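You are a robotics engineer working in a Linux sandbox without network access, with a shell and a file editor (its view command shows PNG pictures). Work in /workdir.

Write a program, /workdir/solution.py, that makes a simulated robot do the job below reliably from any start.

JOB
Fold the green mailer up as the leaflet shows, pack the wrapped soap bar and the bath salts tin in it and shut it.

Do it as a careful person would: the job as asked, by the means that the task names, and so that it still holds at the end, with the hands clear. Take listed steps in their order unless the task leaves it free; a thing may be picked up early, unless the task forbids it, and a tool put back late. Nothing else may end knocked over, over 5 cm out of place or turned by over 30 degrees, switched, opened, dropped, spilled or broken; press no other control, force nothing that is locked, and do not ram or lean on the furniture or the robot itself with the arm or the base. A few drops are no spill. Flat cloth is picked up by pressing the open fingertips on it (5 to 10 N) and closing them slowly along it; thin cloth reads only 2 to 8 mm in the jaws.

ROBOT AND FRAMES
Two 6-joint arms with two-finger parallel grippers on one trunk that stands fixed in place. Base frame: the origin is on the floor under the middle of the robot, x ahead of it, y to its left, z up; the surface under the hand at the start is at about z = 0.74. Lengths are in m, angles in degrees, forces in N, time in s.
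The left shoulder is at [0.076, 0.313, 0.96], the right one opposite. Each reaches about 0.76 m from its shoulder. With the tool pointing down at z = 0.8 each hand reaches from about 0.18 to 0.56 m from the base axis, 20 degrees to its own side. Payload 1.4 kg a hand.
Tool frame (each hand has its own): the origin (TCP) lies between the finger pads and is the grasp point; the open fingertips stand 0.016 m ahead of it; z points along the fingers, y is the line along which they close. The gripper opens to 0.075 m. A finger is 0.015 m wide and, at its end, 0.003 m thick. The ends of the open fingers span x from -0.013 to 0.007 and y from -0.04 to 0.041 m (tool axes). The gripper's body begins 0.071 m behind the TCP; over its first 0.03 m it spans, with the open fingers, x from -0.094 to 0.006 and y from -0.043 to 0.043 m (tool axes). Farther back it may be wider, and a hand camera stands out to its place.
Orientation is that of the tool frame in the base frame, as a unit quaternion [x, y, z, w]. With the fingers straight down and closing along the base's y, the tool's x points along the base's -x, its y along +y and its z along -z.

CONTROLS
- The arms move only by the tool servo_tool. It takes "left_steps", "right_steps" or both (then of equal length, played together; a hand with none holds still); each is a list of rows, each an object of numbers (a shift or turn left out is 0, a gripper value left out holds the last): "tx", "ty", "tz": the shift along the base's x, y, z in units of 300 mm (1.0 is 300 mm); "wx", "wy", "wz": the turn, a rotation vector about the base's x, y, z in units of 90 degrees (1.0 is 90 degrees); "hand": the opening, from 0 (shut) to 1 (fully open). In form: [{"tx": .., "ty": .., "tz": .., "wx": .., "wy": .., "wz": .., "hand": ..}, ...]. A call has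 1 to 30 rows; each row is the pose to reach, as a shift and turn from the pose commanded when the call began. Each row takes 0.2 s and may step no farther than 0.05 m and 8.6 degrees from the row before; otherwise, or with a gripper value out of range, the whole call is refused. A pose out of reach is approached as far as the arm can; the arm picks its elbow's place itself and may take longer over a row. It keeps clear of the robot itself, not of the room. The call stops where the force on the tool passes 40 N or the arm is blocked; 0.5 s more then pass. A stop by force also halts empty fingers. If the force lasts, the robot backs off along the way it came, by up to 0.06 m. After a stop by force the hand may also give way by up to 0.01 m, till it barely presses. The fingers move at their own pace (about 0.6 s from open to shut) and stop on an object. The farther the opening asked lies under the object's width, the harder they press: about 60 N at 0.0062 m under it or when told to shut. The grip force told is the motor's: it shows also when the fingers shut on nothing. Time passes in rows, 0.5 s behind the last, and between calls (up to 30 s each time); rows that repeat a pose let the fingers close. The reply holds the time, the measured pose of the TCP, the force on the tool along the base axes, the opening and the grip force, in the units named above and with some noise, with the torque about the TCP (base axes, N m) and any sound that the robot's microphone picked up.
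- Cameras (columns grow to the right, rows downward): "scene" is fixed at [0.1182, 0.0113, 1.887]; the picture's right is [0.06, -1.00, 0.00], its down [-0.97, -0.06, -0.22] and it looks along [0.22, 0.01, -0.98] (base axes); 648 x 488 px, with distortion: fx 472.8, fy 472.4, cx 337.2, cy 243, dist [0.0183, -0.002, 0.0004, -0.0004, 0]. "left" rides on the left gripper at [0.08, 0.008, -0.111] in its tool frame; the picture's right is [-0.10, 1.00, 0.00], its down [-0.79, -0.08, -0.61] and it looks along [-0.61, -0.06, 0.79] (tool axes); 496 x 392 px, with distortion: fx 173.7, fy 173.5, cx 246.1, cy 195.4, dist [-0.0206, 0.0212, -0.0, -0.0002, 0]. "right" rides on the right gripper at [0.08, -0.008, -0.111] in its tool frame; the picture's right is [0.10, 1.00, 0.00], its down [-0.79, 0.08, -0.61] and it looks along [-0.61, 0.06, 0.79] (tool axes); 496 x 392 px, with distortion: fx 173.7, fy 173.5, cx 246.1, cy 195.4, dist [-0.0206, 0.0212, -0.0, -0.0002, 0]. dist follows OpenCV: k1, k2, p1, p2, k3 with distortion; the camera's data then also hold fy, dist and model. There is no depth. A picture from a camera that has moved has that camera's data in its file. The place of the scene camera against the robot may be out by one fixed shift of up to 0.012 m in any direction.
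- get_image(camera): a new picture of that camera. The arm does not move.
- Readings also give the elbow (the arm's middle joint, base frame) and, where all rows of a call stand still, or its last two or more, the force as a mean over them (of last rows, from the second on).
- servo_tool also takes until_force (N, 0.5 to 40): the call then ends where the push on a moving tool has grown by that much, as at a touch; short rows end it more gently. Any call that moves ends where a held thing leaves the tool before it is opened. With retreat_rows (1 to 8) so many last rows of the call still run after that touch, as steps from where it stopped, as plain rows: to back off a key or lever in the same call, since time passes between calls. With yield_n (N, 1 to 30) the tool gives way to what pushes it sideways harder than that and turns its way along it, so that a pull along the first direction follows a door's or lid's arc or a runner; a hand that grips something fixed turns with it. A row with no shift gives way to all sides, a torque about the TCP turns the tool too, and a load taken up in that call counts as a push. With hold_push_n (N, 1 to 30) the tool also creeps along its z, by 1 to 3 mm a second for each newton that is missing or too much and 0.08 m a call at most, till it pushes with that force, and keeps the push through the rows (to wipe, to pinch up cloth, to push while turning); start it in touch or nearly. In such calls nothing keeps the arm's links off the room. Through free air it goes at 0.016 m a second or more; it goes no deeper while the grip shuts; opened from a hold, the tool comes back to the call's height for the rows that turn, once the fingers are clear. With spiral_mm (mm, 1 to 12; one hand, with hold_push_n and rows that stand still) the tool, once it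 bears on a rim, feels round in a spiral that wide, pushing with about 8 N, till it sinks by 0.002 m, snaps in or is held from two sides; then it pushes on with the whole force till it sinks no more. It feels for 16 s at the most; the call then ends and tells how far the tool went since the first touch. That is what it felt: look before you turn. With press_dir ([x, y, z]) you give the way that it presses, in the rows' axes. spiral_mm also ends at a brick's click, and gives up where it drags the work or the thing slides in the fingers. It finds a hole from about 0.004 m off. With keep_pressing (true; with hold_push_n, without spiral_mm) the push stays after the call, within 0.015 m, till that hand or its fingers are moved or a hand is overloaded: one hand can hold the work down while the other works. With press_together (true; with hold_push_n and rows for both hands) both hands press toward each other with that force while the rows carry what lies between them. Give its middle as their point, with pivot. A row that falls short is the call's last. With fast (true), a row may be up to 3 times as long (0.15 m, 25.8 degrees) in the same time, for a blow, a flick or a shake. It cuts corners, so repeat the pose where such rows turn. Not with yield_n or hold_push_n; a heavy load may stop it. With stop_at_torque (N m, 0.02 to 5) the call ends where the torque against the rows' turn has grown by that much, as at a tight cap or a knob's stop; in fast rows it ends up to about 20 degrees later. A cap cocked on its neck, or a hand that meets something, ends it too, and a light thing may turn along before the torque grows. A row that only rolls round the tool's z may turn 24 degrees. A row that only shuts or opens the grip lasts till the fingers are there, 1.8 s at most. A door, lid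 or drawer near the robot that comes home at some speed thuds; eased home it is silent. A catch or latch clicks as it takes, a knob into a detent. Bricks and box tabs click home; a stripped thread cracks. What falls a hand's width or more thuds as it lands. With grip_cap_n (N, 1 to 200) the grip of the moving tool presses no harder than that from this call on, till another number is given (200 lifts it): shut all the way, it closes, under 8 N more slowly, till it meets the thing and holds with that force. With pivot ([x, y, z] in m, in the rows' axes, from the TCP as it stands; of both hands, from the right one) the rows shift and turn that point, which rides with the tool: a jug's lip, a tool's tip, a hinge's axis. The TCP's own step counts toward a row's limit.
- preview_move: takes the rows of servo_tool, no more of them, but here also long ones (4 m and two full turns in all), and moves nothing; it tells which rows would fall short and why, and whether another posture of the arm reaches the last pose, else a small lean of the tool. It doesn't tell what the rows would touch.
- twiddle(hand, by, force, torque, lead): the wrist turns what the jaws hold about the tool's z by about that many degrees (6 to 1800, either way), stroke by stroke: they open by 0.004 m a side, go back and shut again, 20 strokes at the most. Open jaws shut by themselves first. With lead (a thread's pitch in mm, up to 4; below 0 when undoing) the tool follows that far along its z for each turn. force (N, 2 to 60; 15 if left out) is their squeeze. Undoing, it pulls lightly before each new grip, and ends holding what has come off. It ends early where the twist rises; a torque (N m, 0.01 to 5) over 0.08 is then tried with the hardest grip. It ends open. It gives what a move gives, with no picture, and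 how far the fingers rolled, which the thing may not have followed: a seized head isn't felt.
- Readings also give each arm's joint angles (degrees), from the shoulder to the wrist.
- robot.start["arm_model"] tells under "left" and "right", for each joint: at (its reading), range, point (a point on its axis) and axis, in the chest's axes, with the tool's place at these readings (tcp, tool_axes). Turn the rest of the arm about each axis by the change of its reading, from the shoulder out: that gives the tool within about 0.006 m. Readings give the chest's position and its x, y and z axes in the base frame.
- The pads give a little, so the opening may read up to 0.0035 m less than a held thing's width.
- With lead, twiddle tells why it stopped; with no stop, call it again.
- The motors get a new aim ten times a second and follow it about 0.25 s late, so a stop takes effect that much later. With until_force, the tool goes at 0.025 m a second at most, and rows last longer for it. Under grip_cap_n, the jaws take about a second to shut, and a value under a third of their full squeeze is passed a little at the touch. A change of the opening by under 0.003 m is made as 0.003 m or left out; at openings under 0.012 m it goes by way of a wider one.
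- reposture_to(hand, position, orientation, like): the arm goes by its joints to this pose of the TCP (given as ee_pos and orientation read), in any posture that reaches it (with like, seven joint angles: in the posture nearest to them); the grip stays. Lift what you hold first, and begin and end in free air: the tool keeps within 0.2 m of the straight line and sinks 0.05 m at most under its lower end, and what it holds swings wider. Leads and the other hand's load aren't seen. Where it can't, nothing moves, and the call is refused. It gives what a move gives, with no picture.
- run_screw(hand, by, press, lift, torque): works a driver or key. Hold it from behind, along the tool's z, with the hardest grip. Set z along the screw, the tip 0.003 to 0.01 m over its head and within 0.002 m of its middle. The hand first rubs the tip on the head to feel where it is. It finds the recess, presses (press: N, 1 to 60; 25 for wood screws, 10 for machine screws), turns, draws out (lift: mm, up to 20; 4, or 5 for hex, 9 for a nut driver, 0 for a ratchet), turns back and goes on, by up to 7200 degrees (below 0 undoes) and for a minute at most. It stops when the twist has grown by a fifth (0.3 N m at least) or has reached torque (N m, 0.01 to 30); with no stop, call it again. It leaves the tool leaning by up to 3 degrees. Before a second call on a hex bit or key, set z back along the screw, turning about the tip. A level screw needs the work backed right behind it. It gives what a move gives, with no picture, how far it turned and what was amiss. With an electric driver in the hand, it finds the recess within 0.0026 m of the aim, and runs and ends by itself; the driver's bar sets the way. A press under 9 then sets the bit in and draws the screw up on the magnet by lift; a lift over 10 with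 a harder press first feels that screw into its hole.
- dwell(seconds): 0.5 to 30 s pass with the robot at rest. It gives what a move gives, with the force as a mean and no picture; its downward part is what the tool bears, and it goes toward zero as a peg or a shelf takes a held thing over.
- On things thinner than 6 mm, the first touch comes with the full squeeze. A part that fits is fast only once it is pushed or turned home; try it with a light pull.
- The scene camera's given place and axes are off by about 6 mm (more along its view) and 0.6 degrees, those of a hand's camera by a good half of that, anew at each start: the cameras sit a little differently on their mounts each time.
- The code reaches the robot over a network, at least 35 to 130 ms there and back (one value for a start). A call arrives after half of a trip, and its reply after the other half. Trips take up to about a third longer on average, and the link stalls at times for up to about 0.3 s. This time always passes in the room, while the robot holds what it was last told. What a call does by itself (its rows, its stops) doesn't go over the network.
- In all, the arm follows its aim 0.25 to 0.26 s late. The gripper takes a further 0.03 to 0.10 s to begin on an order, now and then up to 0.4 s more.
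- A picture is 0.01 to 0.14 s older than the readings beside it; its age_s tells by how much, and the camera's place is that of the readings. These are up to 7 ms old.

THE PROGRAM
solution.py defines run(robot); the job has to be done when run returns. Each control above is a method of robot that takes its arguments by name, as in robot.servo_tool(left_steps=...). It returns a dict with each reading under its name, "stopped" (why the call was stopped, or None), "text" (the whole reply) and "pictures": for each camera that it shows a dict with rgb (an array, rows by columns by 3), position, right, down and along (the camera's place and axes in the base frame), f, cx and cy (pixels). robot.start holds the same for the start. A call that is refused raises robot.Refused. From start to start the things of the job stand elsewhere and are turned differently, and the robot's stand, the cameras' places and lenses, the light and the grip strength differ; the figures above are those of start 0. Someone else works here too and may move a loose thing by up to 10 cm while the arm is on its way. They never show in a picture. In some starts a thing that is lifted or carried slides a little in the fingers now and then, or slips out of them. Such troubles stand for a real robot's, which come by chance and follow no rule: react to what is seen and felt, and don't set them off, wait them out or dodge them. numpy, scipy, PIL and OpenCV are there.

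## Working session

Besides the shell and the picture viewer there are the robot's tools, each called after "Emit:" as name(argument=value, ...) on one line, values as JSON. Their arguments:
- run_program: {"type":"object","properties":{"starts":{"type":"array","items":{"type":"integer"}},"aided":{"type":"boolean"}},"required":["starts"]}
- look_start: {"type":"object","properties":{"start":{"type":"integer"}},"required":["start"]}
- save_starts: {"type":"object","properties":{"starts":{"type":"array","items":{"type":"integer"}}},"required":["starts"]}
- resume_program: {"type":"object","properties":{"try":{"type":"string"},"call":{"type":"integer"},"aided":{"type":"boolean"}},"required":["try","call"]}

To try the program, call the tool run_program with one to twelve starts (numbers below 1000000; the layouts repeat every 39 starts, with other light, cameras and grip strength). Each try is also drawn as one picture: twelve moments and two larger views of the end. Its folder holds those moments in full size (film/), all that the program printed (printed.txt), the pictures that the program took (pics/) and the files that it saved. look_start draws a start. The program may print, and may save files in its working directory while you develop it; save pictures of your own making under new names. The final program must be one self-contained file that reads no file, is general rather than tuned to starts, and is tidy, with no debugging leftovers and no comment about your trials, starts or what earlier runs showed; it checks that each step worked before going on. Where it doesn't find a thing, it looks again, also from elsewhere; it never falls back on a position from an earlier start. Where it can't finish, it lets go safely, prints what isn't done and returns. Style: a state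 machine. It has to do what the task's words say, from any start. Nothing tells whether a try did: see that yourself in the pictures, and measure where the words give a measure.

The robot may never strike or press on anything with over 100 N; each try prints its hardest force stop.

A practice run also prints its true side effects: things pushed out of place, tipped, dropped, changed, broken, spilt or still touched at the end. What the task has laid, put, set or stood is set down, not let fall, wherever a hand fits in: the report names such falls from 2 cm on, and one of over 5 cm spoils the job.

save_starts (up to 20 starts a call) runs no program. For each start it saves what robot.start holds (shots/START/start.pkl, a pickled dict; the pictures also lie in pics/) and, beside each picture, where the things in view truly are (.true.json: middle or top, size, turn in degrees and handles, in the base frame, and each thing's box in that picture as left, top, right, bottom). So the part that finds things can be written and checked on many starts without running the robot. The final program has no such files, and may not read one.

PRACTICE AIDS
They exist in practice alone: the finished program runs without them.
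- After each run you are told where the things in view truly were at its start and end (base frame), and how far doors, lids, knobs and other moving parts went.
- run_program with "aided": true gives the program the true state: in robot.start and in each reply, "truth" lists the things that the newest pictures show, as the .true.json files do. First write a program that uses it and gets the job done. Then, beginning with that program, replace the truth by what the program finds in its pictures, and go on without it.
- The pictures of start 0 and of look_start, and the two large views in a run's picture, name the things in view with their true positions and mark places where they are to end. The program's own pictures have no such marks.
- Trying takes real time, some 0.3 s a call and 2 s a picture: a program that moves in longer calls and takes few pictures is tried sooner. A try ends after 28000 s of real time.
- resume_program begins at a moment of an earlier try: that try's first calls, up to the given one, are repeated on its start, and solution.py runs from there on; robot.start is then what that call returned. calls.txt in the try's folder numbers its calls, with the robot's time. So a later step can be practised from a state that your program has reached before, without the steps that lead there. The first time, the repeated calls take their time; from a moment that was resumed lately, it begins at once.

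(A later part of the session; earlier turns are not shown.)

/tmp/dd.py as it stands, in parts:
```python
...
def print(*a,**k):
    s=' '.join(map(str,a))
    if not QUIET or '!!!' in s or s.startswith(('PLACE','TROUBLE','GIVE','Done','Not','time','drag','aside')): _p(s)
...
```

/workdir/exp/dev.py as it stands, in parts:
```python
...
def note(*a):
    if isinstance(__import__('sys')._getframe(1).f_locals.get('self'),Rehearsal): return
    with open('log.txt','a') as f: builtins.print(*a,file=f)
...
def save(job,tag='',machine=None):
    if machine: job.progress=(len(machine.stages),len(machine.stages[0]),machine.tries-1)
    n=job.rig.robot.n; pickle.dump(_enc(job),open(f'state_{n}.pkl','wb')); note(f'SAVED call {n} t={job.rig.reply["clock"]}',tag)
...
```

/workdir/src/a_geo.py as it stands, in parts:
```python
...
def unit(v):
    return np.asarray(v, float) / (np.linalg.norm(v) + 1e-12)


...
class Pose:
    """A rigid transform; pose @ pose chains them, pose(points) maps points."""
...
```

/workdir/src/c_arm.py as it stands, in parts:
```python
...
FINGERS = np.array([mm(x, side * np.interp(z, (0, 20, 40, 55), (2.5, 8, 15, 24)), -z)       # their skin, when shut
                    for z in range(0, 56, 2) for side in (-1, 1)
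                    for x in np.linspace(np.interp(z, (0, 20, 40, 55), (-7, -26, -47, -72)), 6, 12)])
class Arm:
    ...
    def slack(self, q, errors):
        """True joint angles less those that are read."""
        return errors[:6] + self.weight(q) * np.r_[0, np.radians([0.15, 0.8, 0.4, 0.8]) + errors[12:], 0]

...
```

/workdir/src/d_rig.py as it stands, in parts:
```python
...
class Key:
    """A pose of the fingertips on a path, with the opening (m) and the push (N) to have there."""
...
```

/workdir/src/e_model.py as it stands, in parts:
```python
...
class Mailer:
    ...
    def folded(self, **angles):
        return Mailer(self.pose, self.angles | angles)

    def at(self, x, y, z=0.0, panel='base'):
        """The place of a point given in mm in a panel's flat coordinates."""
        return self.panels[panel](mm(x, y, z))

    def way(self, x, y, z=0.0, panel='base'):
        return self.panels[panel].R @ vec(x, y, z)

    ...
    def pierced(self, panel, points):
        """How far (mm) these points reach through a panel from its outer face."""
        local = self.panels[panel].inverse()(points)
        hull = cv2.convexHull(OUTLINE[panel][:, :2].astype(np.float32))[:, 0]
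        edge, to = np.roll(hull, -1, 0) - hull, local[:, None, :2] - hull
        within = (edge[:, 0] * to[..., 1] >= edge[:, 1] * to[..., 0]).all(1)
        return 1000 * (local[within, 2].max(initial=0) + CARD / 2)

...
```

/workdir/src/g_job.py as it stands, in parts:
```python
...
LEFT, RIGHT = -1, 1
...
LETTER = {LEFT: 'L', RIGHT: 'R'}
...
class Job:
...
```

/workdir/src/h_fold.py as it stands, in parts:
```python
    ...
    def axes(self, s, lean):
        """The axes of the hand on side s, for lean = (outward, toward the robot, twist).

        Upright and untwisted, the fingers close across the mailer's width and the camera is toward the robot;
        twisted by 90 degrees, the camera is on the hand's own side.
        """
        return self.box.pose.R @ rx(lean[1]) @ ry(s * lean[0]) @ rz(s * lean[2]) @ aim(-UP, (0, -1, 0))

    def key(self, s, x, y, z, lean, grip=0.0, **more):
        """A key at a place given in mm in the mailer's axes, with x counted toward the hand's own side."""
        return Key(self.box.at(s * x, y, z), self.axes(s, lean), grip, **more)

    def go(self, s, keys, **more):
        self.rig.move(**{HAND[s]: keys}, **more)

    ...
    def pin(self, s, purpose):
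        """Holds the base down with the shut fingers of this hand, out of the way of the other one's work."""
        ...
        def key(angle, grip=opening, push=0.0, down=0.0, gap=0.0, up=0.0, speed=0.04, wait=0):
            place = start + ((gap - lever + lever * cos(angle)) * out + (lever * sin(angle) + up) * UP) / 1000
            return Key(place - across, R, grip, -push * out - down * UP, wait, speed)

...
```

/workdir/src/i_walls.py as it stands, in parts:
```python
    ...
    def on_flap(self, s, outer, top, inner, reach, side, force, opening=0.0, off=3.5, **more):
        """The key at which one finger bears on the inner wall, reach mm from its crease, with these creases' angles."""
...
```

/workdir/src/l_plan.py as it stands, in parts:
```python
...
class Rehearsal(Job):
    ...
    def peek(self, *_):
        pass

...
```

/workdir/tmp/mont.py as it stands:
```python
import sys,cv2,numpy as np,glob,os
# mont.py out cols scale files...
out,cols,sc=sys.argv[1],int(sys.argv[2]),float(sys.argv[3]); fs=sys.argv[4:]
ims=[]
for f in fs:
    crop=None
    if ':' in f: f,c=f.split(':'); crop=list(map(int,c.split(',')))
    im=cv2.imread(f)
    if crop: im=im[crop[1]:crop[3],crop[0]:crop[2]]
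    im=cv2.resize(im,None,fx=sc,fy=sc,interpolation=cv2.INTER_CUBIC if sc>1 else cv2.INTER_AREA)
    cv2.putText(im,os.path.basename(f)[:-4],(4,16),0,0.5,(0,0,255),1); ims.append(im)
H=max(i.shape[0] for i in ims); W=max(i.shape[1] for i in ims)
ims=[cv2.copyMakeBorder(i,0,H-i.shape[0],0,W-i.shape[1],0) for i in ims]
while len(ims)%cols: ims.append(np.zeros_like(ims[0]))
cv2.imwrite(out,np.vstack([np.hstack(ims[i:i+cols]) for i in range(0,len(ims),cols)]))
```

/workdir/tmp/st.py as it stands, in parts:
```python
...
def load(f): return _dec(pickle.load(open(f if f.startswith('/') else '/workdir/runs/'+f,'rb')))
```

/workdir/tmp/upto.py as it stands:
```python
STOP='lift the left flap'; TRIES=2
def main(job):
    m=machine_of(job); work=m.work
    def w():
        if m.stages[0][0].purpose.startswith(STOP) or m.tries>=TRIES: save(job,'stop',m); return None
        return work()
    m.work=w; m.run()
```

```bash
cd /workdir && for f in $(grep -l "rolled" runs/*/log.txt | head -40); do echo "== $f clicks $(grep -ci click $f)"; grep -E "\] +\. (outer up|35|65|92|135|rolled|pinched|pressed) M" $f | head -9 | sed -E 's/M \[[^]]*\] yaw [-0-9.]+ tilt [0-9]+//; s/ (lid|wingL|wingR)=[-0-9]+//g; s/ +/ /g; s/^\[[0-9]+\] \.//' | awk '{o=$1; for(i=2;i<=NF;i++) if($i ~ /^(outer|top|inner)/) {split($i,a,"="); o=o" "a[2]}; printf "%s |", o} END{print ""}'; done 2>/dev/null | cut -c1-230
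```

```text
== runs/074_start8/log.txt clicks 0

== runs/077_start8/log.txt clicks 0

== runs/079_start8/log.txt clicks 1

== runs/105_start0/log.txt clicks 0

== runs/105_start12/log.txt clicks 0

== runs/105_start2/log.txt clicks 0
outer 90 20 11 |135 89 70 73 |rolled 89 65 104 |pinched 90 63 117 |pressed 90 67 113 |pinched 90 67 113 |pressed 90 69 111 |outer 51 36 67 |135 23 48 88 |
== runs/105_start4/log.txt clicks 0

== runs/105_start6/log.txt clicks 0
outer 90 13 23 |135 89 65 79 |rolled 90 59 108 |pinched 90 55 124 |pressed 90 57 123 |pinched 90 56 123 |pressed 90 64 116 |outer 52 34 73 |135 22 45 98 |
== runs/105_start8/log.txt clicks 0
outer 90 13 20 |135 89 68 81 |rolled 90 63 107 |pinched 90 59 121 |pressed 90 65 115 |pinched 90 62 118 |pressed 90 65 115 |outer 51 35 70 |135 22 47 94 |
== runs/109_start12/log.txt clicks 0
outer 90 10 35 |135 88 44 99 |rolled 90 42 128 |pinched 90 53 127 |pressed 90 60 120 |pinched 90 54 125 |pressed 90 61 119 |outer 52 32 75 |135 23 42 102 |
```

```bash
cd /workdir && ls runs/109_start12/pics | sed -n '1,400p' | awk -F_ '$1>=400 || 1' | tail -150 | grep png | tr '\n' ' ' | cut -c1-1500; grep -n "" runs/109_start12/calls.txt | sed -n '420,436p' | cut -c1-120
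```

```text
321_scene.png 324_left.png 327_left.png 331_left.png 332_right.png 333_scene.png 335_left.png 339_left.png 340_right.png 341_scene.png 344_left.png 347_left.png 348_right.png 349_scene.png 351_left.png 357_left.png 361_left.png 362_right.png 363_scene.png 365_left.png 369_left.png 370_right.png 371_scene.png 375_right.png 378_left.png 379_right.png 380_scene.png 382_right.png 389_right.png 392_left.png 393_right.png 394_scene.png 396_right.png 402_right.png 404_left.png 405_right.png 406_scene.png 408_right.png 411_right.png 413_left.png 414_right.png 415_scene.png 417_right.png 421_left.png 422_right.png 423_scene.png 429_right.png 432_left.png 433_right.png 434_scene.png 436_right.png 443_right.png 446_left.png 447_right.png 448_scene.png 450_right.png 454_left.png 455_right.png 456_scene.png 459_right.png 461_right.png 463_right.png 465_right.png 467_right.png 469_right.png 472_right.png 474_right.png 477_left.png 478_right.png 479_scene.png 481_right.png 485_right.png 487_right.png 489_right.png 491_right.png 
420:420 791.8 s get_image
421:421 791.9 s get_image
422:422 792.0 s get_image
423:423 796.6 s servo_tool
424:424 800.2 s servo_tool
425:425 800.3 s get_image
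426:426 803.5 s servo_tool
427:427 803.6 s get_image
428:428 805.2 s servo_tool
429:429 805.3 s get_image
430:430 807.9 s servo_tool
431:431 808.0 s get_image
432:432 810.9 s servo_tool
433:433 811.0 s get_image
434:434 812.8 s servo_tool
435:435 812.9 s get_image
436:436 814.7 s servo_tool
```

```bash
cd /workdir && for f in $(grep -l "rolled" runs/0[5-9]*/log.txt runs/0[5-9]*/printed.txt 2>/dev/null); do echo "== $f"; grep -E "(outer up|35|65|92|135|rolled|leaned|pinched|pressed) M" $f | head -12 | awk '{o=$2" "$3; for(i=2;i<=NF;i++) if($i ~ /^(outer|top|inner|back|front|earBR|earFR)/) {split($i,a,"="); o=o" "substr(a[1],1,2) a[2]}; print o}'; done 2>/dev/null | cut -c1-200 | head -60; rm -f tmp/m.png; python3 tmp/mont.py tmp/m.png 3 1 runs/109_start12/pics/{459,461,463,465,467,469}_right.png
```

```text
== runs/074_start8/log.txt
outer up ou fr92 ba86 ea68 ea89 ou90 to11 in28
rolled M fr91 ba86 ea68 ea89 ou90 to21 in139
pinched M fr91 ba86 ea68 ea89 ou90 to52 in127
== runs/077_start8/log.txt
outer up ou fr92 ba86 ea68 ea89 ou90 to9 in26
35 M fr92 ba86 ea68 ea89 ou90 to19 in40
65 M fr92 ba86 ea68 ea89 ou87 to50 in45
92 M fr91 ba86 ea68 ea89 ou84 to71 in46
135 M fr91 ba86 ea68 ea89 ou88 to77 in66
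rolled M fr91 ba86 ea68 ea89 ou89 to83 in88
pinched M fr91 ba86 ea68 ea89 ou90 to71 in109
== runs/079_start8/log.txt
outer up ou fr91 ba87 ou90 to8 in21 ea90 ea90 ou90 to89 in90
35 M fr91 ba87 ou90 to19 in36 ea90 ea90 ou90 to89 in90
65 M fr91 ba87 ou84 to55 in42 ea90 ea89 ou90 to89 in90
92 M fr91 ba87 ou79 to70 in42 ea90 ea89 ou90 to89 in90
135 M fr91 ba87 ou80 to65 in48 ea91 ea89 ou90 to89 in90
rolled M fr91 ba87 ou89 to77 in95 ea90 ea90 ou90 to89 in90
leaned M fr91 ba87 ou89 to73 in99 ea90 ea90 ou90 to89 in90
pinched M fr91 ba87 ou90 to72 in108 ea90 ea90 ou90 to89 in90
pressed M fr91 ba87 ou90 to88 in93 ea90 ea90 ou90 to89 in90
rolled M fr91 ba89 ou90 to88 in91 ea90 ea90 ou90 to89 in90
```

View /workdir/tmp/m.png

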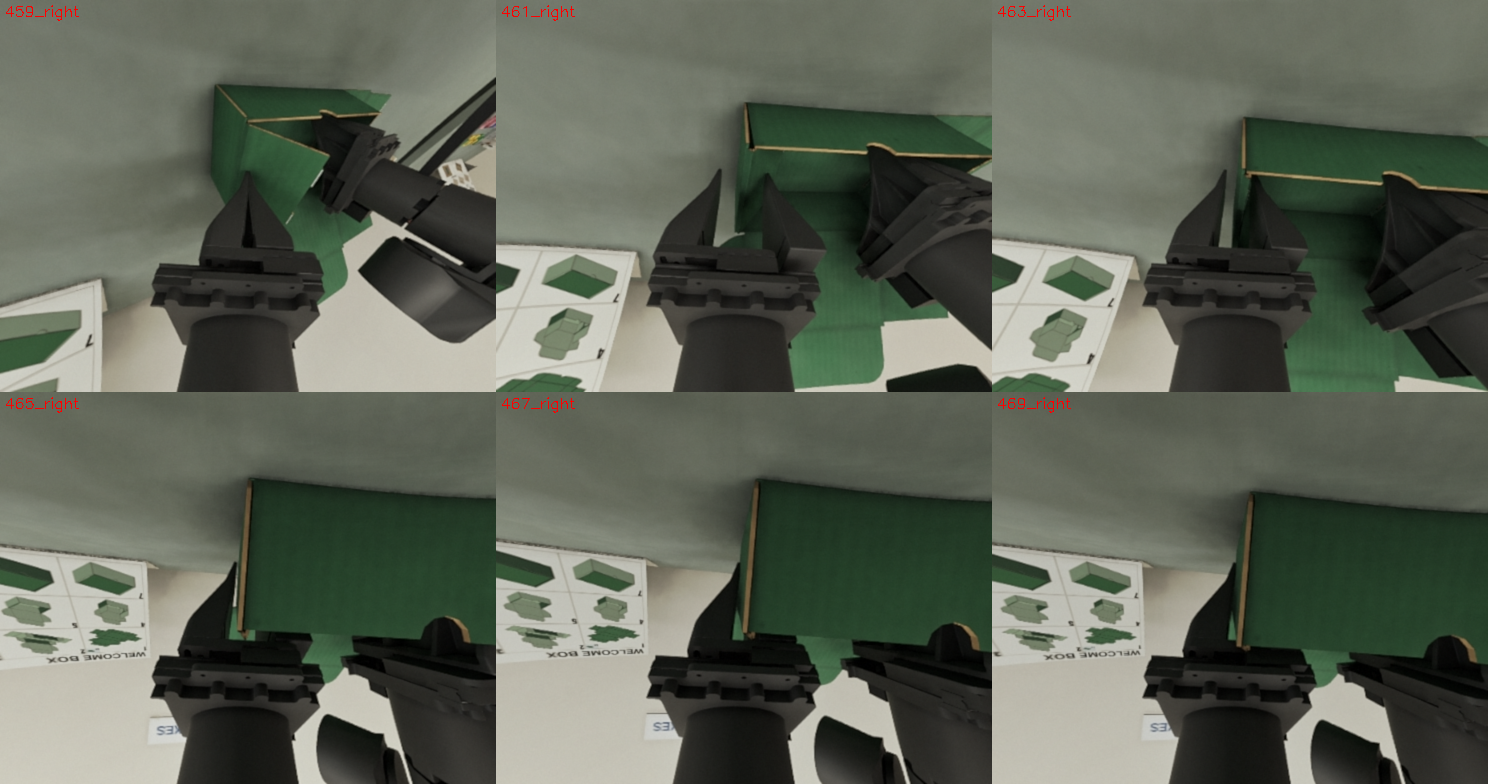

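```bash
cd /workdir && grep -A1 "^STEP" runs/109_start12/log.txt | grep -v "^--" | paste - - | awk '{$1="";print}' | cut -c1-80 | tail -22; cat mk.py; cat exp/upto.py; grep -n "FINGERS\b" src/*.py | head; grep -n "def pierced" -A12 src/e_model.py; sed -n 1,200p src/l_plan.py
```

```text
 lift the front wall 2 SAVED call 106 t=159.7
 lift the front wall 3 SAVED call 119 t=186.2
 lift the front wall 4 SAVED call 132 t=213.0
 lift the front wall 5 SAVED call 145 t=239.7
 lift the front wall 6 SAVED call 158 t=266.2
 lift the front wall 7 SAVED call 171 t=292.8
 lift the front wall 8 SAVED call 184 t=319.0
 lift the lid's wing 1 SAVED call 216 t=374.0
 lift the lid's wing 2 SAVED call 233 t=404.3
 fold the back wall up 1 SAVED call 246 t=428.7
 fold the front wall up 1 SAVED call 285 t=506.6
 fold the left ears in 1 SAVED call 303 t=549.3
 fold the left ears in 1 SAVED call 319 t=586.1
 fold the right ears in 1 SAVED call 332 t=619.2
 fold the right ears in 1 SAVED call 349 t=655.7
 stand the front wall upright 1 SAVED call 363 t=689.8
 stand the back wall upright 1 SAVED call 375 t=711.2
 lift the right flap 1 SAVED call 384 t=727.1
 lift the right flap 2 SAVED call 403 t=758.8
 roll the right wall in 1 SAVED call 417 t=785.9
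 roll the right wall in 2 SAVED call 448 t=831.2
 roll the right wall in 3 SAVED call 474 t=873.7
#!/usr/bin/env python3
"""mk.py exp.py [state.pkl] : builds a development solution.py"""
import sys,glob,base64,zlib,os
src=''.join(open(f).read() for f in sorted(glob.glob('/workdir/src/[a-y]_*.py')))
st='None' if len(sys.argv)<3 else repr(base64.b64encode(zlib.compress(open(sys.argv[2],'rb').read())).decode())
ops=open('/workdir/exp/ops.py').read() if os.path.exists('/workdir/exp/ops.py') else ''
open('/workdir/solution.py','w').write(src+open('/workdir/exp/dev.py').read()+f'\nSTATE={st}\n'+ops+open(sys.argv[1]).read())
compile(open('/workdir/solution.py').read(),'solution.py','exec')
def main(job):
    m=machine_of(job); work=m.work
    def w():
        if m.stages[0][0].purpose.startswith(STOP) or m.tries>=TRIES: save(job,'stop',m); return None
        return work()
    m.work=w; m.run()
src/c_arm.py:11:FINGERS = np.array([mm(x, side * np.interp(z, (0, 20, 40, 55), (2.5, 8, 15, 24)), -z)       # their skin, when shut
src/h_fold.py:102:        gap += bent.pierced(panel, Pose(bent.at(s * x, y, 0, panel), R)(FINGERS))
src/j_lid.py:64:        gap += box.pierced('lid', Pose(box.at(0, 118 + reach, 0, 'lid'), R)(FINGERS))
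108:    def pierced(self, panel, points):
109-        """How far (mm) these points reach through a panel from its outer face."""
110-        local = self.panels[panel].inverse()(points)
111-        hull = cv2.convexHull(OUTLINE[panel][:, :2].astype(np.float32))[:, 0]
112-        edge, to = np.roll(hull, -1, 0) - hull, local[:, None, :2] - hull
113-        within = (edge[:, 0] * to[..., 1] >= edge[:, 1] * to[..., 0]).all(1)
114-        return 1000 * (local[within, 2].max(initial=0) + CARD / 2)
115-
116-    def rim(self, chosen=slice(None)):
117-        """Points along all outlines, and the outlines' direction there."""
118-        R, t = self.R[RIM_PANEL[chosen]], self.t[RIM_PANEL[chosen]]
119-        return np.einsum('nij,nj->ni', R, RIM[chosen]) + t, np.einsum('nij,nj->ni', R, RIM_WAY[chosen])
120-

    # ------------------------------------------------------------ room to work

    def slack(self, s, *keys):
        """The least room that these keys leave to a hand.

        It is counted in degrees to the joints' ends, and in steps of 3 mm to the table's edge and to what stands
        at the back.
        """
        arm, rooms = self.rig.arms[HAND[s]], []
        for key in keys:
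            edge = key.pose.t[0] - self.table.near if key.push[2] < -2 else 1.0
            rooms += [min(self.table.clearance(key.pose(HAND_BALLS[:, :3]), HAND_BALLS[:, 3]), edge) / 0.003,
                      arm.angles_for(key.pose, arm.rest)[1]]
        return min(rooms)

    def rehearse(self, steps):
        """Gives the slack that these steps would have, as a function of the mailer's pose and of the least that matters."""
        actor, back = Rehearsal(self), self.box.pose.inverse()
        points = [self.box.rim()[0][::3]]
        for step in steps:
            step.act(actor)
            points.append(actor.box.rim()[0][::3])
        points = back(np.vstack(points))
        keys = [(s, back @ key.pose, key.push) for s in HAND for key in actor.rig.noted[HAND[s]]]

        def slack(pose, enough=-90.0):
            least = 90.0
            for i, (s, local, push) in enumerate(keys):
                least = min(least, self.slack(s, Key(pose(local.t), pose.R @ local.R, push=push)))
                if least < enough:
                    keys.insert(0, keys.pop(i))           # the likeliest to rule out the next pose too
                    return least
            return min(least, self.table.clearance(pose(points)) / 0.003)
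        return slack

    def place_for(self, steps):
        """A pose of the mailer that leaves room for these steps and is near the usual one; and the slack there."""
        slack, best, merit = self.rehearse(steps), (None, -90.0), -10.0
        for pose in PLACES:
            enough = max(merit + 40 * gap(pose, HOME), 2.0)
            if enough >= AMPLE:
                break
            if pose.t[0] > self.table.near + 0.05 and (room := slack(pose, enough)) > enough:
                best, merit = (pose, room), min(room, AMPLE) - 40 * gap(pose, HOME)
        return best


class StandIn:
    """Takes the rig's place in a rehearsal: notes the keys and moves nothing."""

    def __init__(self, rig):
        self.keys, self.clicks, self.noted = dict(rig.keys), 0, {name: [] for name in SIDES}

    def move(self, speed=None, settle=None, squeeze=None, **paths):
        for name, path in paths.items():
            path = path if isinstance(path, list) else [path]
            for key in path:
                if not any(gap(key.pose, other.pose) < 0.008 and key.push[2] > other.push[2] - 2
                           for other in self.noted[name][-3:]):
                    self.noted[name].append(key)
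            self.keys[name] = path[-1]

    def tip(self, name):
        return self.keys[name].pose

    def trim(self, *_, **__):
        pass

    def wait(self, _):
        pass


class Rehearsal(Job):
    """Goes through steps in thought, each with the result that is expected of it."""

    def __init__(self, job):
        self.rig, self.box, self.things, self.pinned = StandIn(job.rig), job.box, job.things, None
        self.loose, self.attempt = set(), 0

    def see(self, pose=None, **angles):
        self.box = self.box.folded(**{name: expected for name, (expected, _) in angles.items()})

    def peek(self, *_):
        pass

    def pack(self, thing):
        self.unpin()
        self.go(thing.side, self.packing_keys(thing))
```

```bash
cd /workdir && cat tmp/st.py; cat > tmp/q1.py <<'E'
exec(open('/workdir/tmp/st.py').read())
job=load('109_start12/state_417.pkl')
for s in (1,-1):
  for tw in (45,60,90):
    for fr in (0,12):
        print(s,tw,fr,[round(job.slack(s,job.key(s,88,-8,66,(lam,fr,tw)))) for lam in (45,30,15,0,-10)])
E
python3 tmp/q1.py; sed -n 1,30p src/c_arm.py
```

```text
"""exec this: gives load(state file) -> job, with the current src"""
import glob
exec(''.join(open(f).read() for f in sorted(glob.glob('/workdir/src/[a-y]_*.py')))+open('/workdir/exp/dev.py').read())
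def note(*a): print(*a)
def load(f): return _dec(pickle.load(open(f if f.startswith('/') else '/workdir/runs/'+f,'rb')))
1 45 0 [42, 40, 36, 31, 28]
1 45 12 [47, 45, 41, 37, 33]
1 60 0 [43, 40, 36, 32, 28]
1 60 12 [45, 45, 42, 37, 33]
1 90 0 [45, 42, 38, 34, 30]
1 90 12 [40, 47, 44, 39, 35]
-1 45 0 [43, 42, 38, 33, 28]
-1 45 12 [42, 46, 43, 38, 34]
-1 60 0 [43, 42, 38, 33, 28]
-1 60 12 [40, 47, 43, 38, 34]
-1 90 0 [44, 44, 40, 35, 30]
-1 90 12 [35, 43, 45, 40, 36]
# ---------------------------------------------------------------- the arms

JOINTS = [0, 1, 3, 4, 5, 6]                       # the joints that exist, of the seven that are read
STIFFNESS = vec(80, 80, 80, 10, 10, 10)           # N m per radian
PLAY = np.radians([0.15, 0.04, 0.0, 0.05, 0.15, 0.13])
TIP = Pose(mm(0, 0, 16))                          # the end of the fingers, from the TCP
OPENING = 0.075
BODY_FRONT, BODY_TOP = 0.172, 0.852               # the robot's own platform, which the hands keep clear of
HAND_BALLS = np.array([mm(0, 0, 0, 6), mm(80, 0, -127, 24), mm(-10, 40, -90, 8), mm(-10, -40, -90, 8),
                       mm(-90, 40, -90, 8), mm(-90, -40, -90, 8), mm(-44, 0, -150, 38), mm(-44, 0, -250, 38)])
FINGERS = np.array([mm(x, side * np.interp(z, (0, 20, 40, 55), (2.5, 8, 15, 24)), -z)       # their skin, when shut
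                    for z in range(0, 56, 2) for side in (-1, 1)
                    for x in np.linspace(np.interp(z, (0, 20, 40, 55), (-7, -26, -47, -72)), 6, 12)])


class Arm:
    """One arm's kinematics, and the difference between where it is read to be and where it is."""

    def __init__(self, name, start):
        model, chest = start['arm_model'][name], np.array(start['chest position'])
        self.name = name
        self.side = 1 if name == 'left' else -1
        self.at = np.radians(model['at'])[JOINTS]
        self.range = np.radians(model['range'])[JOINTS]
        self.points = np.array(model['point'])[JOINTS] + chest
        self.axes = np.array([unit(a) for a in np.array(model['axis'])[JOINTS]])
        self.cross = [skew(a) for a in self.axes]
        self.cross2 = [K @ K for K in self.cross]
        self.tcp = Pose(np.array(model['tcp']) + chest,
                        Rotation.from_matrix(np.transpose(model['tool_axes'])).as_matrix())
```

```bash
cd /workdir && cat > exp/e87.py <<'E'
def on_ridge(self, s, top, side, force, twist=60, inward=1.5, **more):
    box = self.box.folded(**{'outer' + LETTER[s]: 90, 'top' + LETTER[s]: top})
    R = self.axes(s, (side, 0, twist))
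    return Key(box.at(s * 158.6, -8, -1.5, 'top' + LETTER[s]), R, 0.0, force * R[:, 2] - inward * box.way(s, 0), **more)
Job.on_ridge=on_ridge
def main(job):
    self=job; s=RIGHT
    def flap(*a, **more): return self.on_flap(s, *a, **more)
    def ridge(*a, **more): return self.on_ridge(s, *a, **more)
    self.pin(-s, 'side')
    clicks = self.rig.clicks
    self.go(s, [self.key(s, 245, -20, 60, (30, 10, 0)), self.key(s, 236, -8, 14, (54, 10, 0)),
                *[self.key(s, x, -8, z, (54, 10, 0), speed=0.05) for x, z in ((230, 4), (200, 3), (170, 4))]])
    self.go(s, [flap(15, 10, 42, 11, 52, 1.5), flap(35, 10, 40, 10, 50, 1.5), flap(55, 10, 35, 8, 48, 1.5),
                flap(75, 10, 32, 6, 46, 1.5), flap(91, 12, 28, 4, 45, 1.5)], speed=0.06)
    self.peek(s, 'outer up')
    self.go(s, ridge(15, 42, 1.5, inward=1), speed=0.05); self.peek(s,'twisted')
    for top,side,force in ((30,32,6),(55,20,12),(80,8,18),(92,-4,20),(96,-10,20)):
        self.go(s, ridge(top, side, force, wait=2), speed=0.04); self.peek(s,f'ridge {top}')
    self.go(s, ridge(85, 10, 5), speed=0.04); self.peek(s,'eased')
    self.go(s, flap(91, 80, 28, 6, 22, 4, 0, off=1.5), speed=0.04); self.peek(s,'untwisted')
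    self.go(s, [flap(91, 85, 28, 8, 22, 4, w, off=1.5) for w in (12,18,24,28)], speed=0.03); self.peek(s,'opened')
    self.go(s, [flap(90, 90, 45, 22, 8, 3, 28, off=1)], speed=0.04)
    self.peek(s, '135')
    self.go(s, [flap(90, 90, 60, 32, 2, 2.5, 28, off=1), flap(90, 90, 75, 40, 0, 2, 22, off=1)], speed=0.04)
    self.peek(s, 'rolled')
    self.go(s, self.key(s, 88.4, -8, 20, (0,12,0), 0.018), speed=0.04); self.peek(s,'low')
    self.go(s, self.key(s, 88.4, -8, 20, (0,12,0), wait=7), squeeze=3); self.peek(s,'pinched')
    note('clicks',self.rig.clicks-clicks)
    self.go(s, self.key(s, 88.4, -8, 20, (0,12,0), wait=7), squeeze=20); self.peek(s,'pinched hard')
    note('clicks',self.rig.clicks-clicks)
    save(job)
E
./mk.py exp/e87.py runs/109_start12/state_417.pkl
```

```text
(no output)
```

Emit:
resume_program(try="109_start12", call=417, aided=true)

```text
start 12: the program ran to its end; ended at 810 s after 17 calls; force stops 0; side effects: pillow box is still touched; pillow box right roll is still touched; pillow box right inner is still touched; picture: runs/110_start12/film.png
truly, at the start (base frame, m): green mailer middle [0.404, -0.074, 0.741], turned -128.0 degrees; wrapped soap bar middle [0.568, 0.067, 0.751], turned 30.0 degrees; green mailer inside top [0.407, -0.077, 0.742], turned -128.0 degrees; bath salts tin middle [0.5, -0.297, 0.751], turned -143.0 degrees; green mailer right inner wall middle [0.288, -0.223, 0.741], turned to -0.0 degrees (shut 90.0, open 0.0); green mailer right lid wing middle [0.476, -0.264, 0.741], turned to -0.0 degrees (shut 90.0, open 0.0); green mailer right wall top middle [0.308, -0.197, 0.741], turned to -0.0 degrees (shut 90.0, open 0.0); green mailer right back ear middle [0.402, -0.216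, 0.741], turned to 0.0 degrees (shut 90.0, open 0.0); leaflet middle [0.69, -0.486, 0.873], turned -102.0 degrees; green mailer right outer wall middle [0.329, -0.17, 0.741], turned to -0.0 degrees (shut 90.0, open 0.0)
truly, at the end (base frame, m): green mailer middle [0.374, 0.006, 0.741], turned -86.0 degrees; wrapped soap bar middle [0.495, 0.473, 0.749], turned 6.0 degrees; green mailer inside top [0.378, 0.007, 0.742], turned -86.0 degrees; bath salts tin middle [0.384, -0.467, 0.749], turned -123.0 degrees; green mailer right wall top middle [0.38, -0.082, 0.804], turned to 70.8 degrees (shut 90.0, open 0.0); green mailer right inner wall middle [0.378, -0.049, 0.802], turned to 24.5 degrees (shut 90.0, open 0.0); green mailer left front ear middle [0.338, 0.095, 0.77], turned to 83.7 degrees (shut 90.0, open 0.0); green mailer right outer wall middle [0.38, -0.084, 0.772], turned to 90.1 degrees (shut 90.0, open 0.0); green mailer right front ear middle [0.349, -0.084, 0.77], turned to 90.1 degrees (shut 90.0, open 0.0); green mailer right back ear middle [0.411, -0.08, 0.771], turned to 89.7 degrees (shut 90.0, open 0.0); green mailer front wall middle [0.319, 0.003, 0.772], turned to 91.6 degrees (shut 90.0, open 0.0); green mailer left back ear middle [0.4, 0.097, 0.771], turned to 88.1 degrees (shut 90.0, open 0.0); green mailer left outer wall middle [0.367, 0.128, 0.741], turned to 0.0 degrees (shut 90.0, open 0.0); green mailer back wall middle [0.431, 0.01, 0.772], turned to 89.3 degrees (shut 90.0, open 0.0); green mailer right lid wing middle [0.47, -0.094, 0.848], turned to 0.2 degrees (shut 90.0, open 0.0); green mailer left wall top middle [0.365, 0.161, 0.741], turned to -0.0 degrees (shut 90.0, open 0.0)
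truly, parts that move: green mailer right inner wall turns from 90 (shut) to 0 (open) degrees: -0 at the start, -0.3 to 50.2 on the way, 24.5 at the end; green mailer right lid wing turns from 90 (shut) to 0 (open) degrees: -0 at the start, -0 to 0.2 on the way, 0.2 at the end; green mailer right wall top turns from 90 (shut) to 0 (open) degrees: -0 at the start, -0.4 to 70.8 on the way, 70.8 at the end; green mailer right back ear turns from 90 (shut) to 0 (open) degrees: 0 at the start, -77.8 to 155.7 on the way, 89.7 at the end; green mailer right outer wall turns from 90 (shut) to 0 (open) degrees: -0 at the start, -0 to 90.4 on the way, 90.1 at the end; green mailer right front ear turns from 90 (shut) to 0 (open) degrees: -0 at the start, -45.4 to 167.7 on the way, 90.1 at the end; green mailer back wall turns from 90 (shut) to 0 (open) degrees: 0 at the start, -0.1 to 163.3 on the way, 89.3 at the end; green mailer lid turns from 90 (shut) to 0 (open) degrees: -0 at the start, -68 to 8.3 on the way, -35.4 at the end
```

```bash
cd /workdir; DROP="wingL\|lid" W=250 ./ls1 runs/110_start12 . 40 | sed -E 's/ (wingL|lid|earFL|earBL)\*?=[-0-9()+]+//g'; tail -5 runs/110_start12/log.txt | cut -c1-200
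```

```text
[422] SEE 0.92 [0.366 0.005] -88.1 off [-0.4 0.7 0.1] err [1.5 1. -0.3] front=90(-2) back=93(+2) topR=2(-1) innerR=24(+2) earFR=91(+1) earBR=86
[425] . outer up M 0.374 0.006 yaw -86.0 front=92 back=89 outerR=90 topR=8 innerR=27 earFR=90 earBR=90
 [425] right box [86.6 -9. 72.6] err [-1. 2.0.6] [1.2 0.5 0.6] F [0.8, -2.4, -0.7] w 0.0
[427] . twisted M 0.374 0.006 yaw -86.0 front=92 back=89 outerR=90 topR=10 innerR=34 earFR=90 earBR=90
 [427] right box [85.6 -5.5 71.5] err [2.3 5.2 3.6] [1.6 -0.0.1] F [0.6, -1.1, -1.5] w 0.0
[429] . ridge 30 M 0.374 0.006 yaw -86.0 front=92 back=89 outerR=90 topR=17 innerR=38 earFR=90 earBR=90
 [429] right box [83.4 -5.8 70.1] err [2. 5.8 2.3] [1.9 -0.2 0.7] F [-3.9, -6.8, 5.1] w 0.0
[431] . ridge 55 M 0.374 0.006 yaw -86.0 front=92 back=89 outerR=90 topR=66 innerR=24 earFR=90 earBR=90
 [431] right box [78.7 -5.8 66.3] err [1.9 8.3 -0.2] [2.2 0.1 0.6] F [-2.4, -6.4, 10.6] w 0.0
[433] . ridge 80 M 0.374 0.006 yaw -86.0 front=92 back=89 outerR=90 topR=69 innerR=25 earFR=90 earBR=90
 [433] right box [78. -6. 64.] err [1.8 7.5 -0.5] [1.8 -0.3 0.3] F [-1.8, -6.0, 18.1] w 0.0
 TEXT 434 right hand out of reach, approached as far as the arm can: row 4 (row 4: the arm would meet the other arm; short by 0.006 m and 5.0 degrees)
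Traceback (most recent call last):
 File "solution.py", line 2059, in run
 try: main(job)
 ~~~~^^^^^
 File "solution.py", line 2129, in main
 self.go(s, ridge(top, side, force, wait=2), speed=0.04); self.peek(s,f'ridge {top}')
 ~~~~~~~^^^^^^^^^^^^^^^^^^^^^^^^^^^^^^^^^^^^^^^^^^^^^^^^
 File "solution.py", line 1159, in go
 self.rig.move(**{HAND[s]: keys}, **more)
 ~~~~~~~~~~~~~^^^^^^^^^^^^^^^^^^^^^^^^^^^
 File "solution.py", line 383, in move
 self.send(orders, {'grip_cap_n': squeeze} if squeeze else {})
 ~~~~~~~~~^^^^^^^^^^^^^^^^^^^^^^^^^^^^^^^^^^^^^^^^^^^^^^^^^^^^
 File "solution.py", line 410, in send
 played = self.play({name: rows[:30] for name, rows in split.items()}, options)
 File "solution.py", line 438, in play
 raise Trouble(f"a move was stopped: {self.reply['stopped'] or 'out of reach'}")
<run_path>.Trouble: a move was stopped: out of reach

  File "solution.py", line 438, in play
    raise Trouble(f"a move was stopped: {self.reply['stopped'] or 'out of reach'}")
<run_path>.Trouble: a move was stopped: out of reach

SAVED call 434 t=810.2 end
```

```bash
cd /workdir && ls runs/110_start12/pics | grep png | tail -6 | tr '\n' ' '; rm -f tmp/m.png; python3 - <<'E'
import glob,cv2,numpy as np
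fs=sorted(glob.glob('/workdir/runs/110_start12/pics/*right.png'))[-4:]
ims=[cv2.resize(cv2.imread(f)[110:250,160:330],None,fx=4,fy=4,interpolation=cv2.INTER_CUBIC) for f in fs]
ims=[cv2.convertScaleAbs(i,alpha=1.7) for i in ims]
cv2.imwrite('/workdir/tmp/m.png',np.vstack([np.hstack(ims[:2]),np.hstack(ims[2:])]))
E
```

```text
473_scene.png 476_right.png 478_right.png 480_right.png 482_right.png 484_right.png 
```

View /workdir/tmp/m.png

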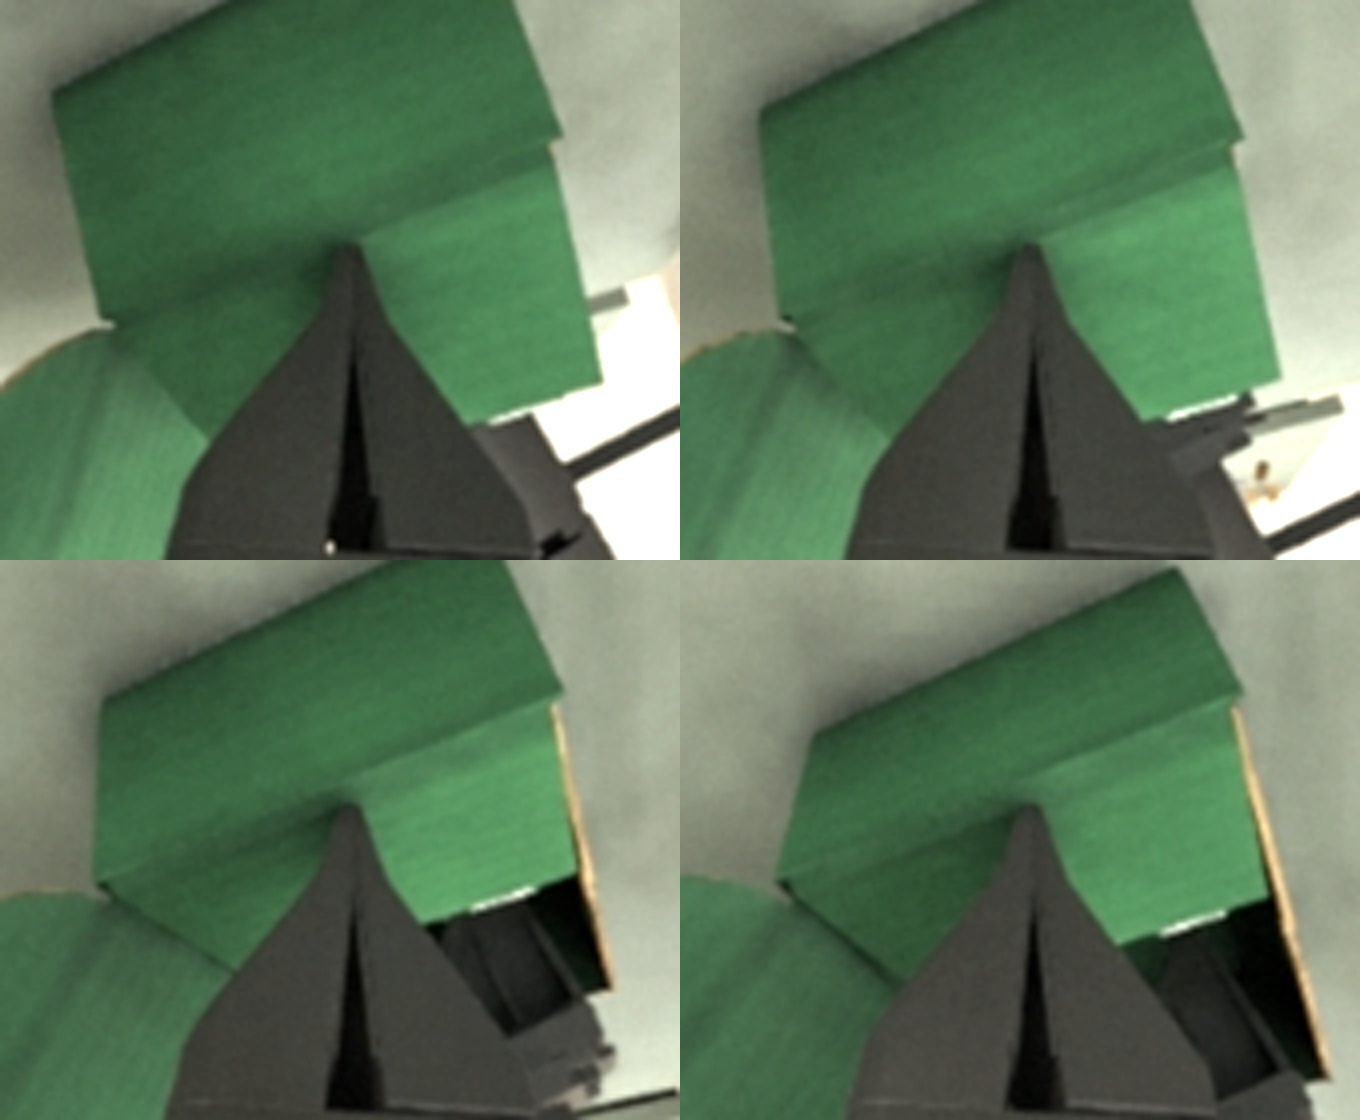

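```bash
cd /workdir && sed -i 's/for tw in (45,60,90)/for tw in (-30,-45,-60,-90)/; s/for fr in (0,12)/for fr in (0,)/' tmp/q1.py && python3 tmp/q1.py && cat > exp/e87.py <<'E'
def on_flap(self, s, outer, top, inner, reach, lean, force, opening=0.0, **more):
    letter = LETTER[s]
    box = self.box.folded(**{'outer' + letter: outer, 'top' + letter: top, 'inner' + letter: inner})
    R = self.axes(s, lean)
    out = R[:, 1] * np.sign(R[:, 1] @ box.way(s, 0))
    way = unit(box.way(0, 0, 1, 'top' + letter) + box.way(0, 0, 1, 'inner' + letter))
    place = lambda off: box.at(s * (157.6 + reach), -8, -off, 'inner' + letter)
    off = box.pierced('inner' + letter, Pose(place(0), R)(FINGERS[:24]))
    return Key(place(off) + out * opening / 2000, R, opening / 1000, force * way, **more)
def on_ridge(self, s, top, side, force, twist=-50, inward=1.0, **more):
    box = self.box.folded(**{'outer' + LETTER[s]: 90, 'top' + LETTER[s]: top})
    R = self.axes(s, (side, 0, twist))
    return Key(box.at(s * 157.6, -8, -1, 'top' + LETTER[s]), R, 0.0, force * R[:, 2] - inward * box.way(s, 0), **more)
Job.on_ridge=on_ridge
def main(job):
    self=job; s=RIGHT
    def flap(*a, **more): return on_flap(self, s, *a, **more)
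    def old(*a, **more): return self.on_flap(s, *a, **more)
    def ridge(*a, **more): return self.on_ridge(s, *a, **more)
    self.pin(-s, 'side')
    clicks = self.rig.clicks
    self.go(s, [self.key(s, 245, -20, 60, (30, 10, 0)), self.key(s, 236, -8, 14, (54, 10, 0)),
                *[self.key(s, x, -8, z, (54, 10, 0), speed=0.05) for x, z in ((230, 4), (200, 3), (170, 4))]])
    self.go(s, [flap(15, 10, 42, 11, (52,10,0), 1.5), flap(35, 10, 40, 9, (52,8,0), 1.5), flap(55, 10, 35, 6, (50,4,-20), 1.5),
                flap(75, 10, 30, 2, (50,0,-40), 1.5), flap(91, 10, 28, -1, (48,0,-50), 1.5)], speed=0.06)
    self.peek(s, 'outer up')
    for top,side,force in ((25,42,4),(45,32,8),(62,20,13),(80,8,18),(92,-4,20),(96,-10,20)):
        self.go(s, ridge(top, side, force, wait=2), speed=0.04); self.peek(s,f'ridge {top}')
    self.go(s, ridge(85, 10, 5), speed=0.04); self.peek(s,'eased')
    self.go(s, old(91, 80, 28, 6, 22, 4, 0, off=1.5), speed=0.04); self.peek(s,'untwisted')
    self.go(s, [old(91, 85, 28, 8, 22, 4, w, off=1.5) for w in (12,18,24,28)], speed=0.03); self.peek(s,'opened')
    self.go(s, [old(90, 90, 45, 22, 8, 3, 28, off=1)], speed=0.04)
    self.peek(s, '135')
    self.go(s, [old(90, 90, 60, 32, 2, 2.5, 28, off=1), old(90, 90, 75, 40, 0, 2, 22, off=1)], speed=0.04)
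    self.peek(s, 'rolled')
    self.go(s, self.key(s, 88.4, -8, 20, (0,12,0), 0.018), speed=0.04); self.peek(s,'low')
    self.go(s, self.key(s, 88.4, -8, 20, (0,12,0), wait=7), squeeze=3); self.peek(s,'pinched')
    note('clicks',self.rig.clicks-clicks)
    self.go(s, self.key(s, 88.4, -8, 20, (0,12,0), wait=7), squeeze=20); self.peek(s,'pinched hard')
    note('clicks',self.rig.clicks-clicks)
    save(job)
E
./mk.py exp/e87.py runs/109_start12/state_417.pkl
cat > rl <<'E'
#!/bin/bash
# rl dir [from] [n]: very compact log of peeks: tag, angles, tip place and error
sed -n "/${2:-.}/,\$p" $1/log.txt | grep -v "^SAVED\|^search\|^blank\|^calibrated\|^  File\|^    [a-z~^]\|^Traceback" | sed -E 's/ +/ /g; s/M \[([^,]*), ([^,]*),[^]]*\] yaw ([-0-9.]*)/\1,\2,\3/; s/ tilt 0 / /; s/ tip \[[^]]*\]//; s/\[ /[/g; s/ \]/]/g; s/ [0-9.]+s at / /; s/; the commanded.*//' | sed -E "s/ (${DROP:-zzz})\*?=[-0-9()+]+//g" | sed -E 's/(err \[[^]]*\]) \[[^]]*\] F/\1 F/' | awk '/^ \[[0-9]+\] (left|right) box/ {sub(/^ \[[0-9]+\] (left|right) box/,""); printf " |%s",$0; next} {printf "\n%s",$0} END{print ""}' | cut -c1-${W:-230} | head -${3:-60}
E
chmod +x rl
```

```text
1 -30 0 [42, 41, 38, 34, 31]
1 -45 0 [43, 42, 39, 36, 33]
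1 -60 0 [44, 43, 40, 34, 30]
1 -90 0 [19, 15, 10, 4, -1]
-1 -30 0 [41, 43, 40, 36, 31]
-1 -45 0 [41, 44, 41, 37, 33]
-1 -60 0 [41, 43, 38, 32, 28]
-1 -90 0 [16, 13, 8, 1, -4]
```

Emit:
resume_program(try="109_start12", call=417, aided=true)

```text
start 12: the program ran to its end; ended at 829 s after 36 calls; force stops 0; side effects: pillow box is still touched; pillow box right inner is still touched; picture: runs/111_start12/film.png
truly, at the start (base frame, m): green mailer middle [0.404, -0.074, 0.741], turned -128.0 degrees; wrapped soap bar middle [0.568, 0.067, 0.751], turned 30.0 degrees; green mailer inside top [0.407, -0.077, 0.742], turned -128.0 degrees; bath salts tin middle [0.5, -0.297, 0.751], turned -143.0 degrees; green mailer right inner wall middle [0.288, -0.223, 0.741], turned to -0.0 degrees (shut 90.0, open 0.0); green mailer right lid wing middle [0.476, -0.264, 0.741], turned to -0.0 degrees (shut 90.0, open 0.0); green mailer right wall top middle [0.308, -0.197, 0.741], turned to -0.0 degrees (shut 90.0, open 0.0); green mailer right back ear middle [0.402, -0.216, 0.741], turned to 0.0 degrees (shut 90.0, open 0.0); leaflet middle [0.69, -0.486, 0.873], turned -102.0 degrees; green mailer right outer wall middle [0.329, -0.17, 0.741], turned to -0.0 degrees (shut 90.0, open 0.0)
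truly, at the end (base frame, m): green mailer middle [0.374, 0.006, 0.741], turned -87.0 degrees; wrapped soap bar middle [0.495, 0.473, 0.749], turned 6.0 degrees; green mailer inside top [0.378, 0.006, 0.742], turned -87.0 degrees; bath salts tin middle [0.384, -0.467, 0.749], turned -123.0 degrees; green mailer right inner wall middle [0.379, -0.074, 0.773], turned to 79.8 degrees (shut 90.0, open 0.0); green mailer right outer wall middle [0.379, -0.085, 0.772], turned to 89.3 degrees (shut 90.0, open 0.0); green mailer right wall top middle [0.379, -0.083, 0.803], turned to 88.4 degrees (shut 90.0, open 0.0); green mailer right front ear middle [0.349, -0.084, 0.77], turned to 89.5 degrees (shut 90.0, open 0.0); green mailer left front ear middle [0.338, 0.095, 0.77], turned to 83.6 degrees (shut 90.0, open 0.0); green mailer right back ear middle [0.411, -0.081, 0.771], turned to 89.5 degrees (shut 90.0, open 0.0); green mailer front wall middle [0.319, 0.003, 0.772], turned to 91.2 degrees (shut 90.0, open 0.0); green mailer left back ear middle [0.4, 0.097, 0.771], turned to 88.1 degrees (shut 90.0, open 0.0); green mailer left outer wall middle [0.367, 0.128, 0.741], turned to 0.0 degrees (shut 90.0, open 0.0); green mailer back wall middle [0.43, 0.009, 0.772], turned to 89.3 degrees (shut 90.0, open 0.0); green mailer left wall top middle [0.365, 0.161, 0.741], turned to -0.0 degrees (shut 90.0, open 0.0); green mailer right lid wing middle [0.47, -0.094, 0.848], turned to 0.2 degrees (shut 90.0, open 0.0)
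truly, parts that move: green mailer right inner wall turns from 90 (shut) to 0 (open) degrees: -0 at the start, -0 to 80.2 on the way, 79.8 at the end; green mailer right lid wing turns from 90 (shut) to 0 (open) degrees: -0 at the start, -0 to 0.2 on the way, 0.2 at the end; green mailer right wall top turns from 90 (shut) to 0 (open) degrees: -0 at the start, -0 to 88.4 on the way, 88.4 at the end; green mailer right back ear turns from 90 (shut) to 0 (open) degrees: 0 at the start, 0 to 90.2 on the way, 89.5 at the end; green mailer right outer wall turns from 90 (shut) to 0 (open) degrees: -0 at the start, -0 to 90.5 on the way, 89.3 at the end; green mailer left front ear turns from 90 (shut) to 0 (open) degrees: 83.7 at the start, 83.6 to 83.7 on the way, 83.6 at the end; green mailer front wall turns from 90 (shut) to 0 (open) degrees: 91.8 at the start, 91.2 to 91.8 on the way, 91.2 at the end; green mailer left back ear turns from 90 (shut) to 0 (open) degrees: 88.1 at the start, 88.1 to 88.1 on the way, 88.1 at the end
```

```bash
cd /workdir && DROP="wingL|lid|earFL|earBL" ./rl runs/111_start12
```

```text
[422] SEE 0.92 [0.366 0.005] -88.1 off [-0.5 0.7 0.] err [1.4 2. -0.3] front=90(-2) back=93(+2) topR=2(-1) innerR=24(+2) earFR=91(+1) earBR=86
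[425] . outer up 0.374,0.006,-87.0 front=92 back=89 outerR=90 topR=8 innerR=28 earFR=90 earBR=90 | [88.7 -12.3 68.1] err [-4.4 1.6 1.4] F [3.4, -3.4, -2.2] w 0.0
[427] . ridge 25 0.374,0.006,-87.0 front=92 back=89 outerR=90 topR=12 innerR=32 earFR=90 earBR=90 | [88. -12.7 68.] err [-4.7 1.5 1.2] F [-1.2, -3.3, 0.0] w 0.0
[429] . ridge 45 0.374,0.006,-87.0 front=92 back=89 outerR=90 topR=23 innerR=34 earFR=90 earBR=90 | [87.1 -12.9 67.1] err [-4.9 0.9 1.] F [-0.3, -6.7, 4.4] w 0.0
[431] . ridge 62 0.374,0.006,-87.0 front=92 back=89 outerR=90 topR=66 innerR=24 earFR=90 earBR=90 | [84.6 -13. 64.1] err [-5.1 2.3 -1.] F [0.3, -4.6, 7.4] w 0.0
[433] . ridge 80 0.374,0.006,-87.0 front=92 back=89 outerR=90 topR=69 innerR=24 earFR=90 earBR=90 | [84.6 -13.5 62.9] err [-5.6 1.5 -0.9] F [-0.9, -5.4, 17.9] w 0.0
[435] . ridge 92 0.374,0.006,-87.0 front=92 back=89 outerR=90 topR=71 innerR=23 earFR=90 earBR=90 | [85.2 -13. 62.6] err [-5.1 0.6 -0.3] F [-2.5, -1.1, 20.5] w 0.0
[437] . ridge 96 0.374,0.006,-87.0 front=91 back=89 outerR=90 topR=74 innerR=27 earFR=90 earBR=90 | [86.6 -12.2 62.5] err [-4.2 -0.9 0.1] F [-2.2, -0.2, 21.2] w 0.0
[439] . eased 0.374,0.006,-87.0 front=91 back=89 outerR=90 topR=66 innerR=24 earFR=90 earBR=90 | [84.8 -12.8 64.5] err [-4.9 1.2 1.1] F [1.7, 1.0, 3.4] w 0.0
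[441] . untwisted 0.374,0.006,-87.0 front=91 back=89 outerR=83 topR=78 innerR=36 earFR=90 earBR=89 | [81.2 -13.7 62.1] err [-5.6 -2.6 -0.1] F [3.7, 0.4, 5.1] w 0.0
[443] . opened 0.374,0.006,-87.0 front=91 back=89 outerR=84 topR=72 innerR=46 earFR=89 earBR=89 | [70. -15.1 66.6] err [-8.8 19.7 11.3] F [-1.6, 3.5, 10.8] w 0.027
[445] . 135 0.374,0.006,-87.0 front=91 back=89 outerR=84 topR=71 innerR=48 earFR=89 earBR=89 | [68.9 -13.1 63.2] err [-6. 14.5 18.] F [-5.4, -1.0, 11.9] w 0.0271
[447] . rolled 0.374,0.006,-87.0 front=91 back=89 outerR=89 topR=88 innerR=80 earFR=90 earBR=90 | [65.8 -6.8 35.] err [0.5 19.9 11.4] F [-3.2, 1.3, 6.3] w 0.0219
[449] . low 0.374,0.006,-87.0 front=91 back=89 outerR=89 topR=88 innerR=80 earFR=90 earBR=90 | [65.5 -6.4 32.7] err [0.8 22.9 12.7] F [-2.4, 4.5, 7.7] w 0.0175
[451] . pinched 0.374,0.006,-87.0 front=91 back=89 outerR=89 topR=88 innerR=80 earFR=90 earBR=90 | [73. -4.8 27.4] err [2.7 15.5 7.4] F [-3.3, 2.6, 5.7] w 0.0
clicks 0
[453] . pinched hard 0.374,0.006,-87.0 front=91 back=89 outerR=89 topR=88 innerR=80 earFR=90 earBR=90 | [73. -4.8 27.3] err [2.7 15.5 7.3] F [-2.7, 1.9, 5.2] w 0.0
clicks 0
```

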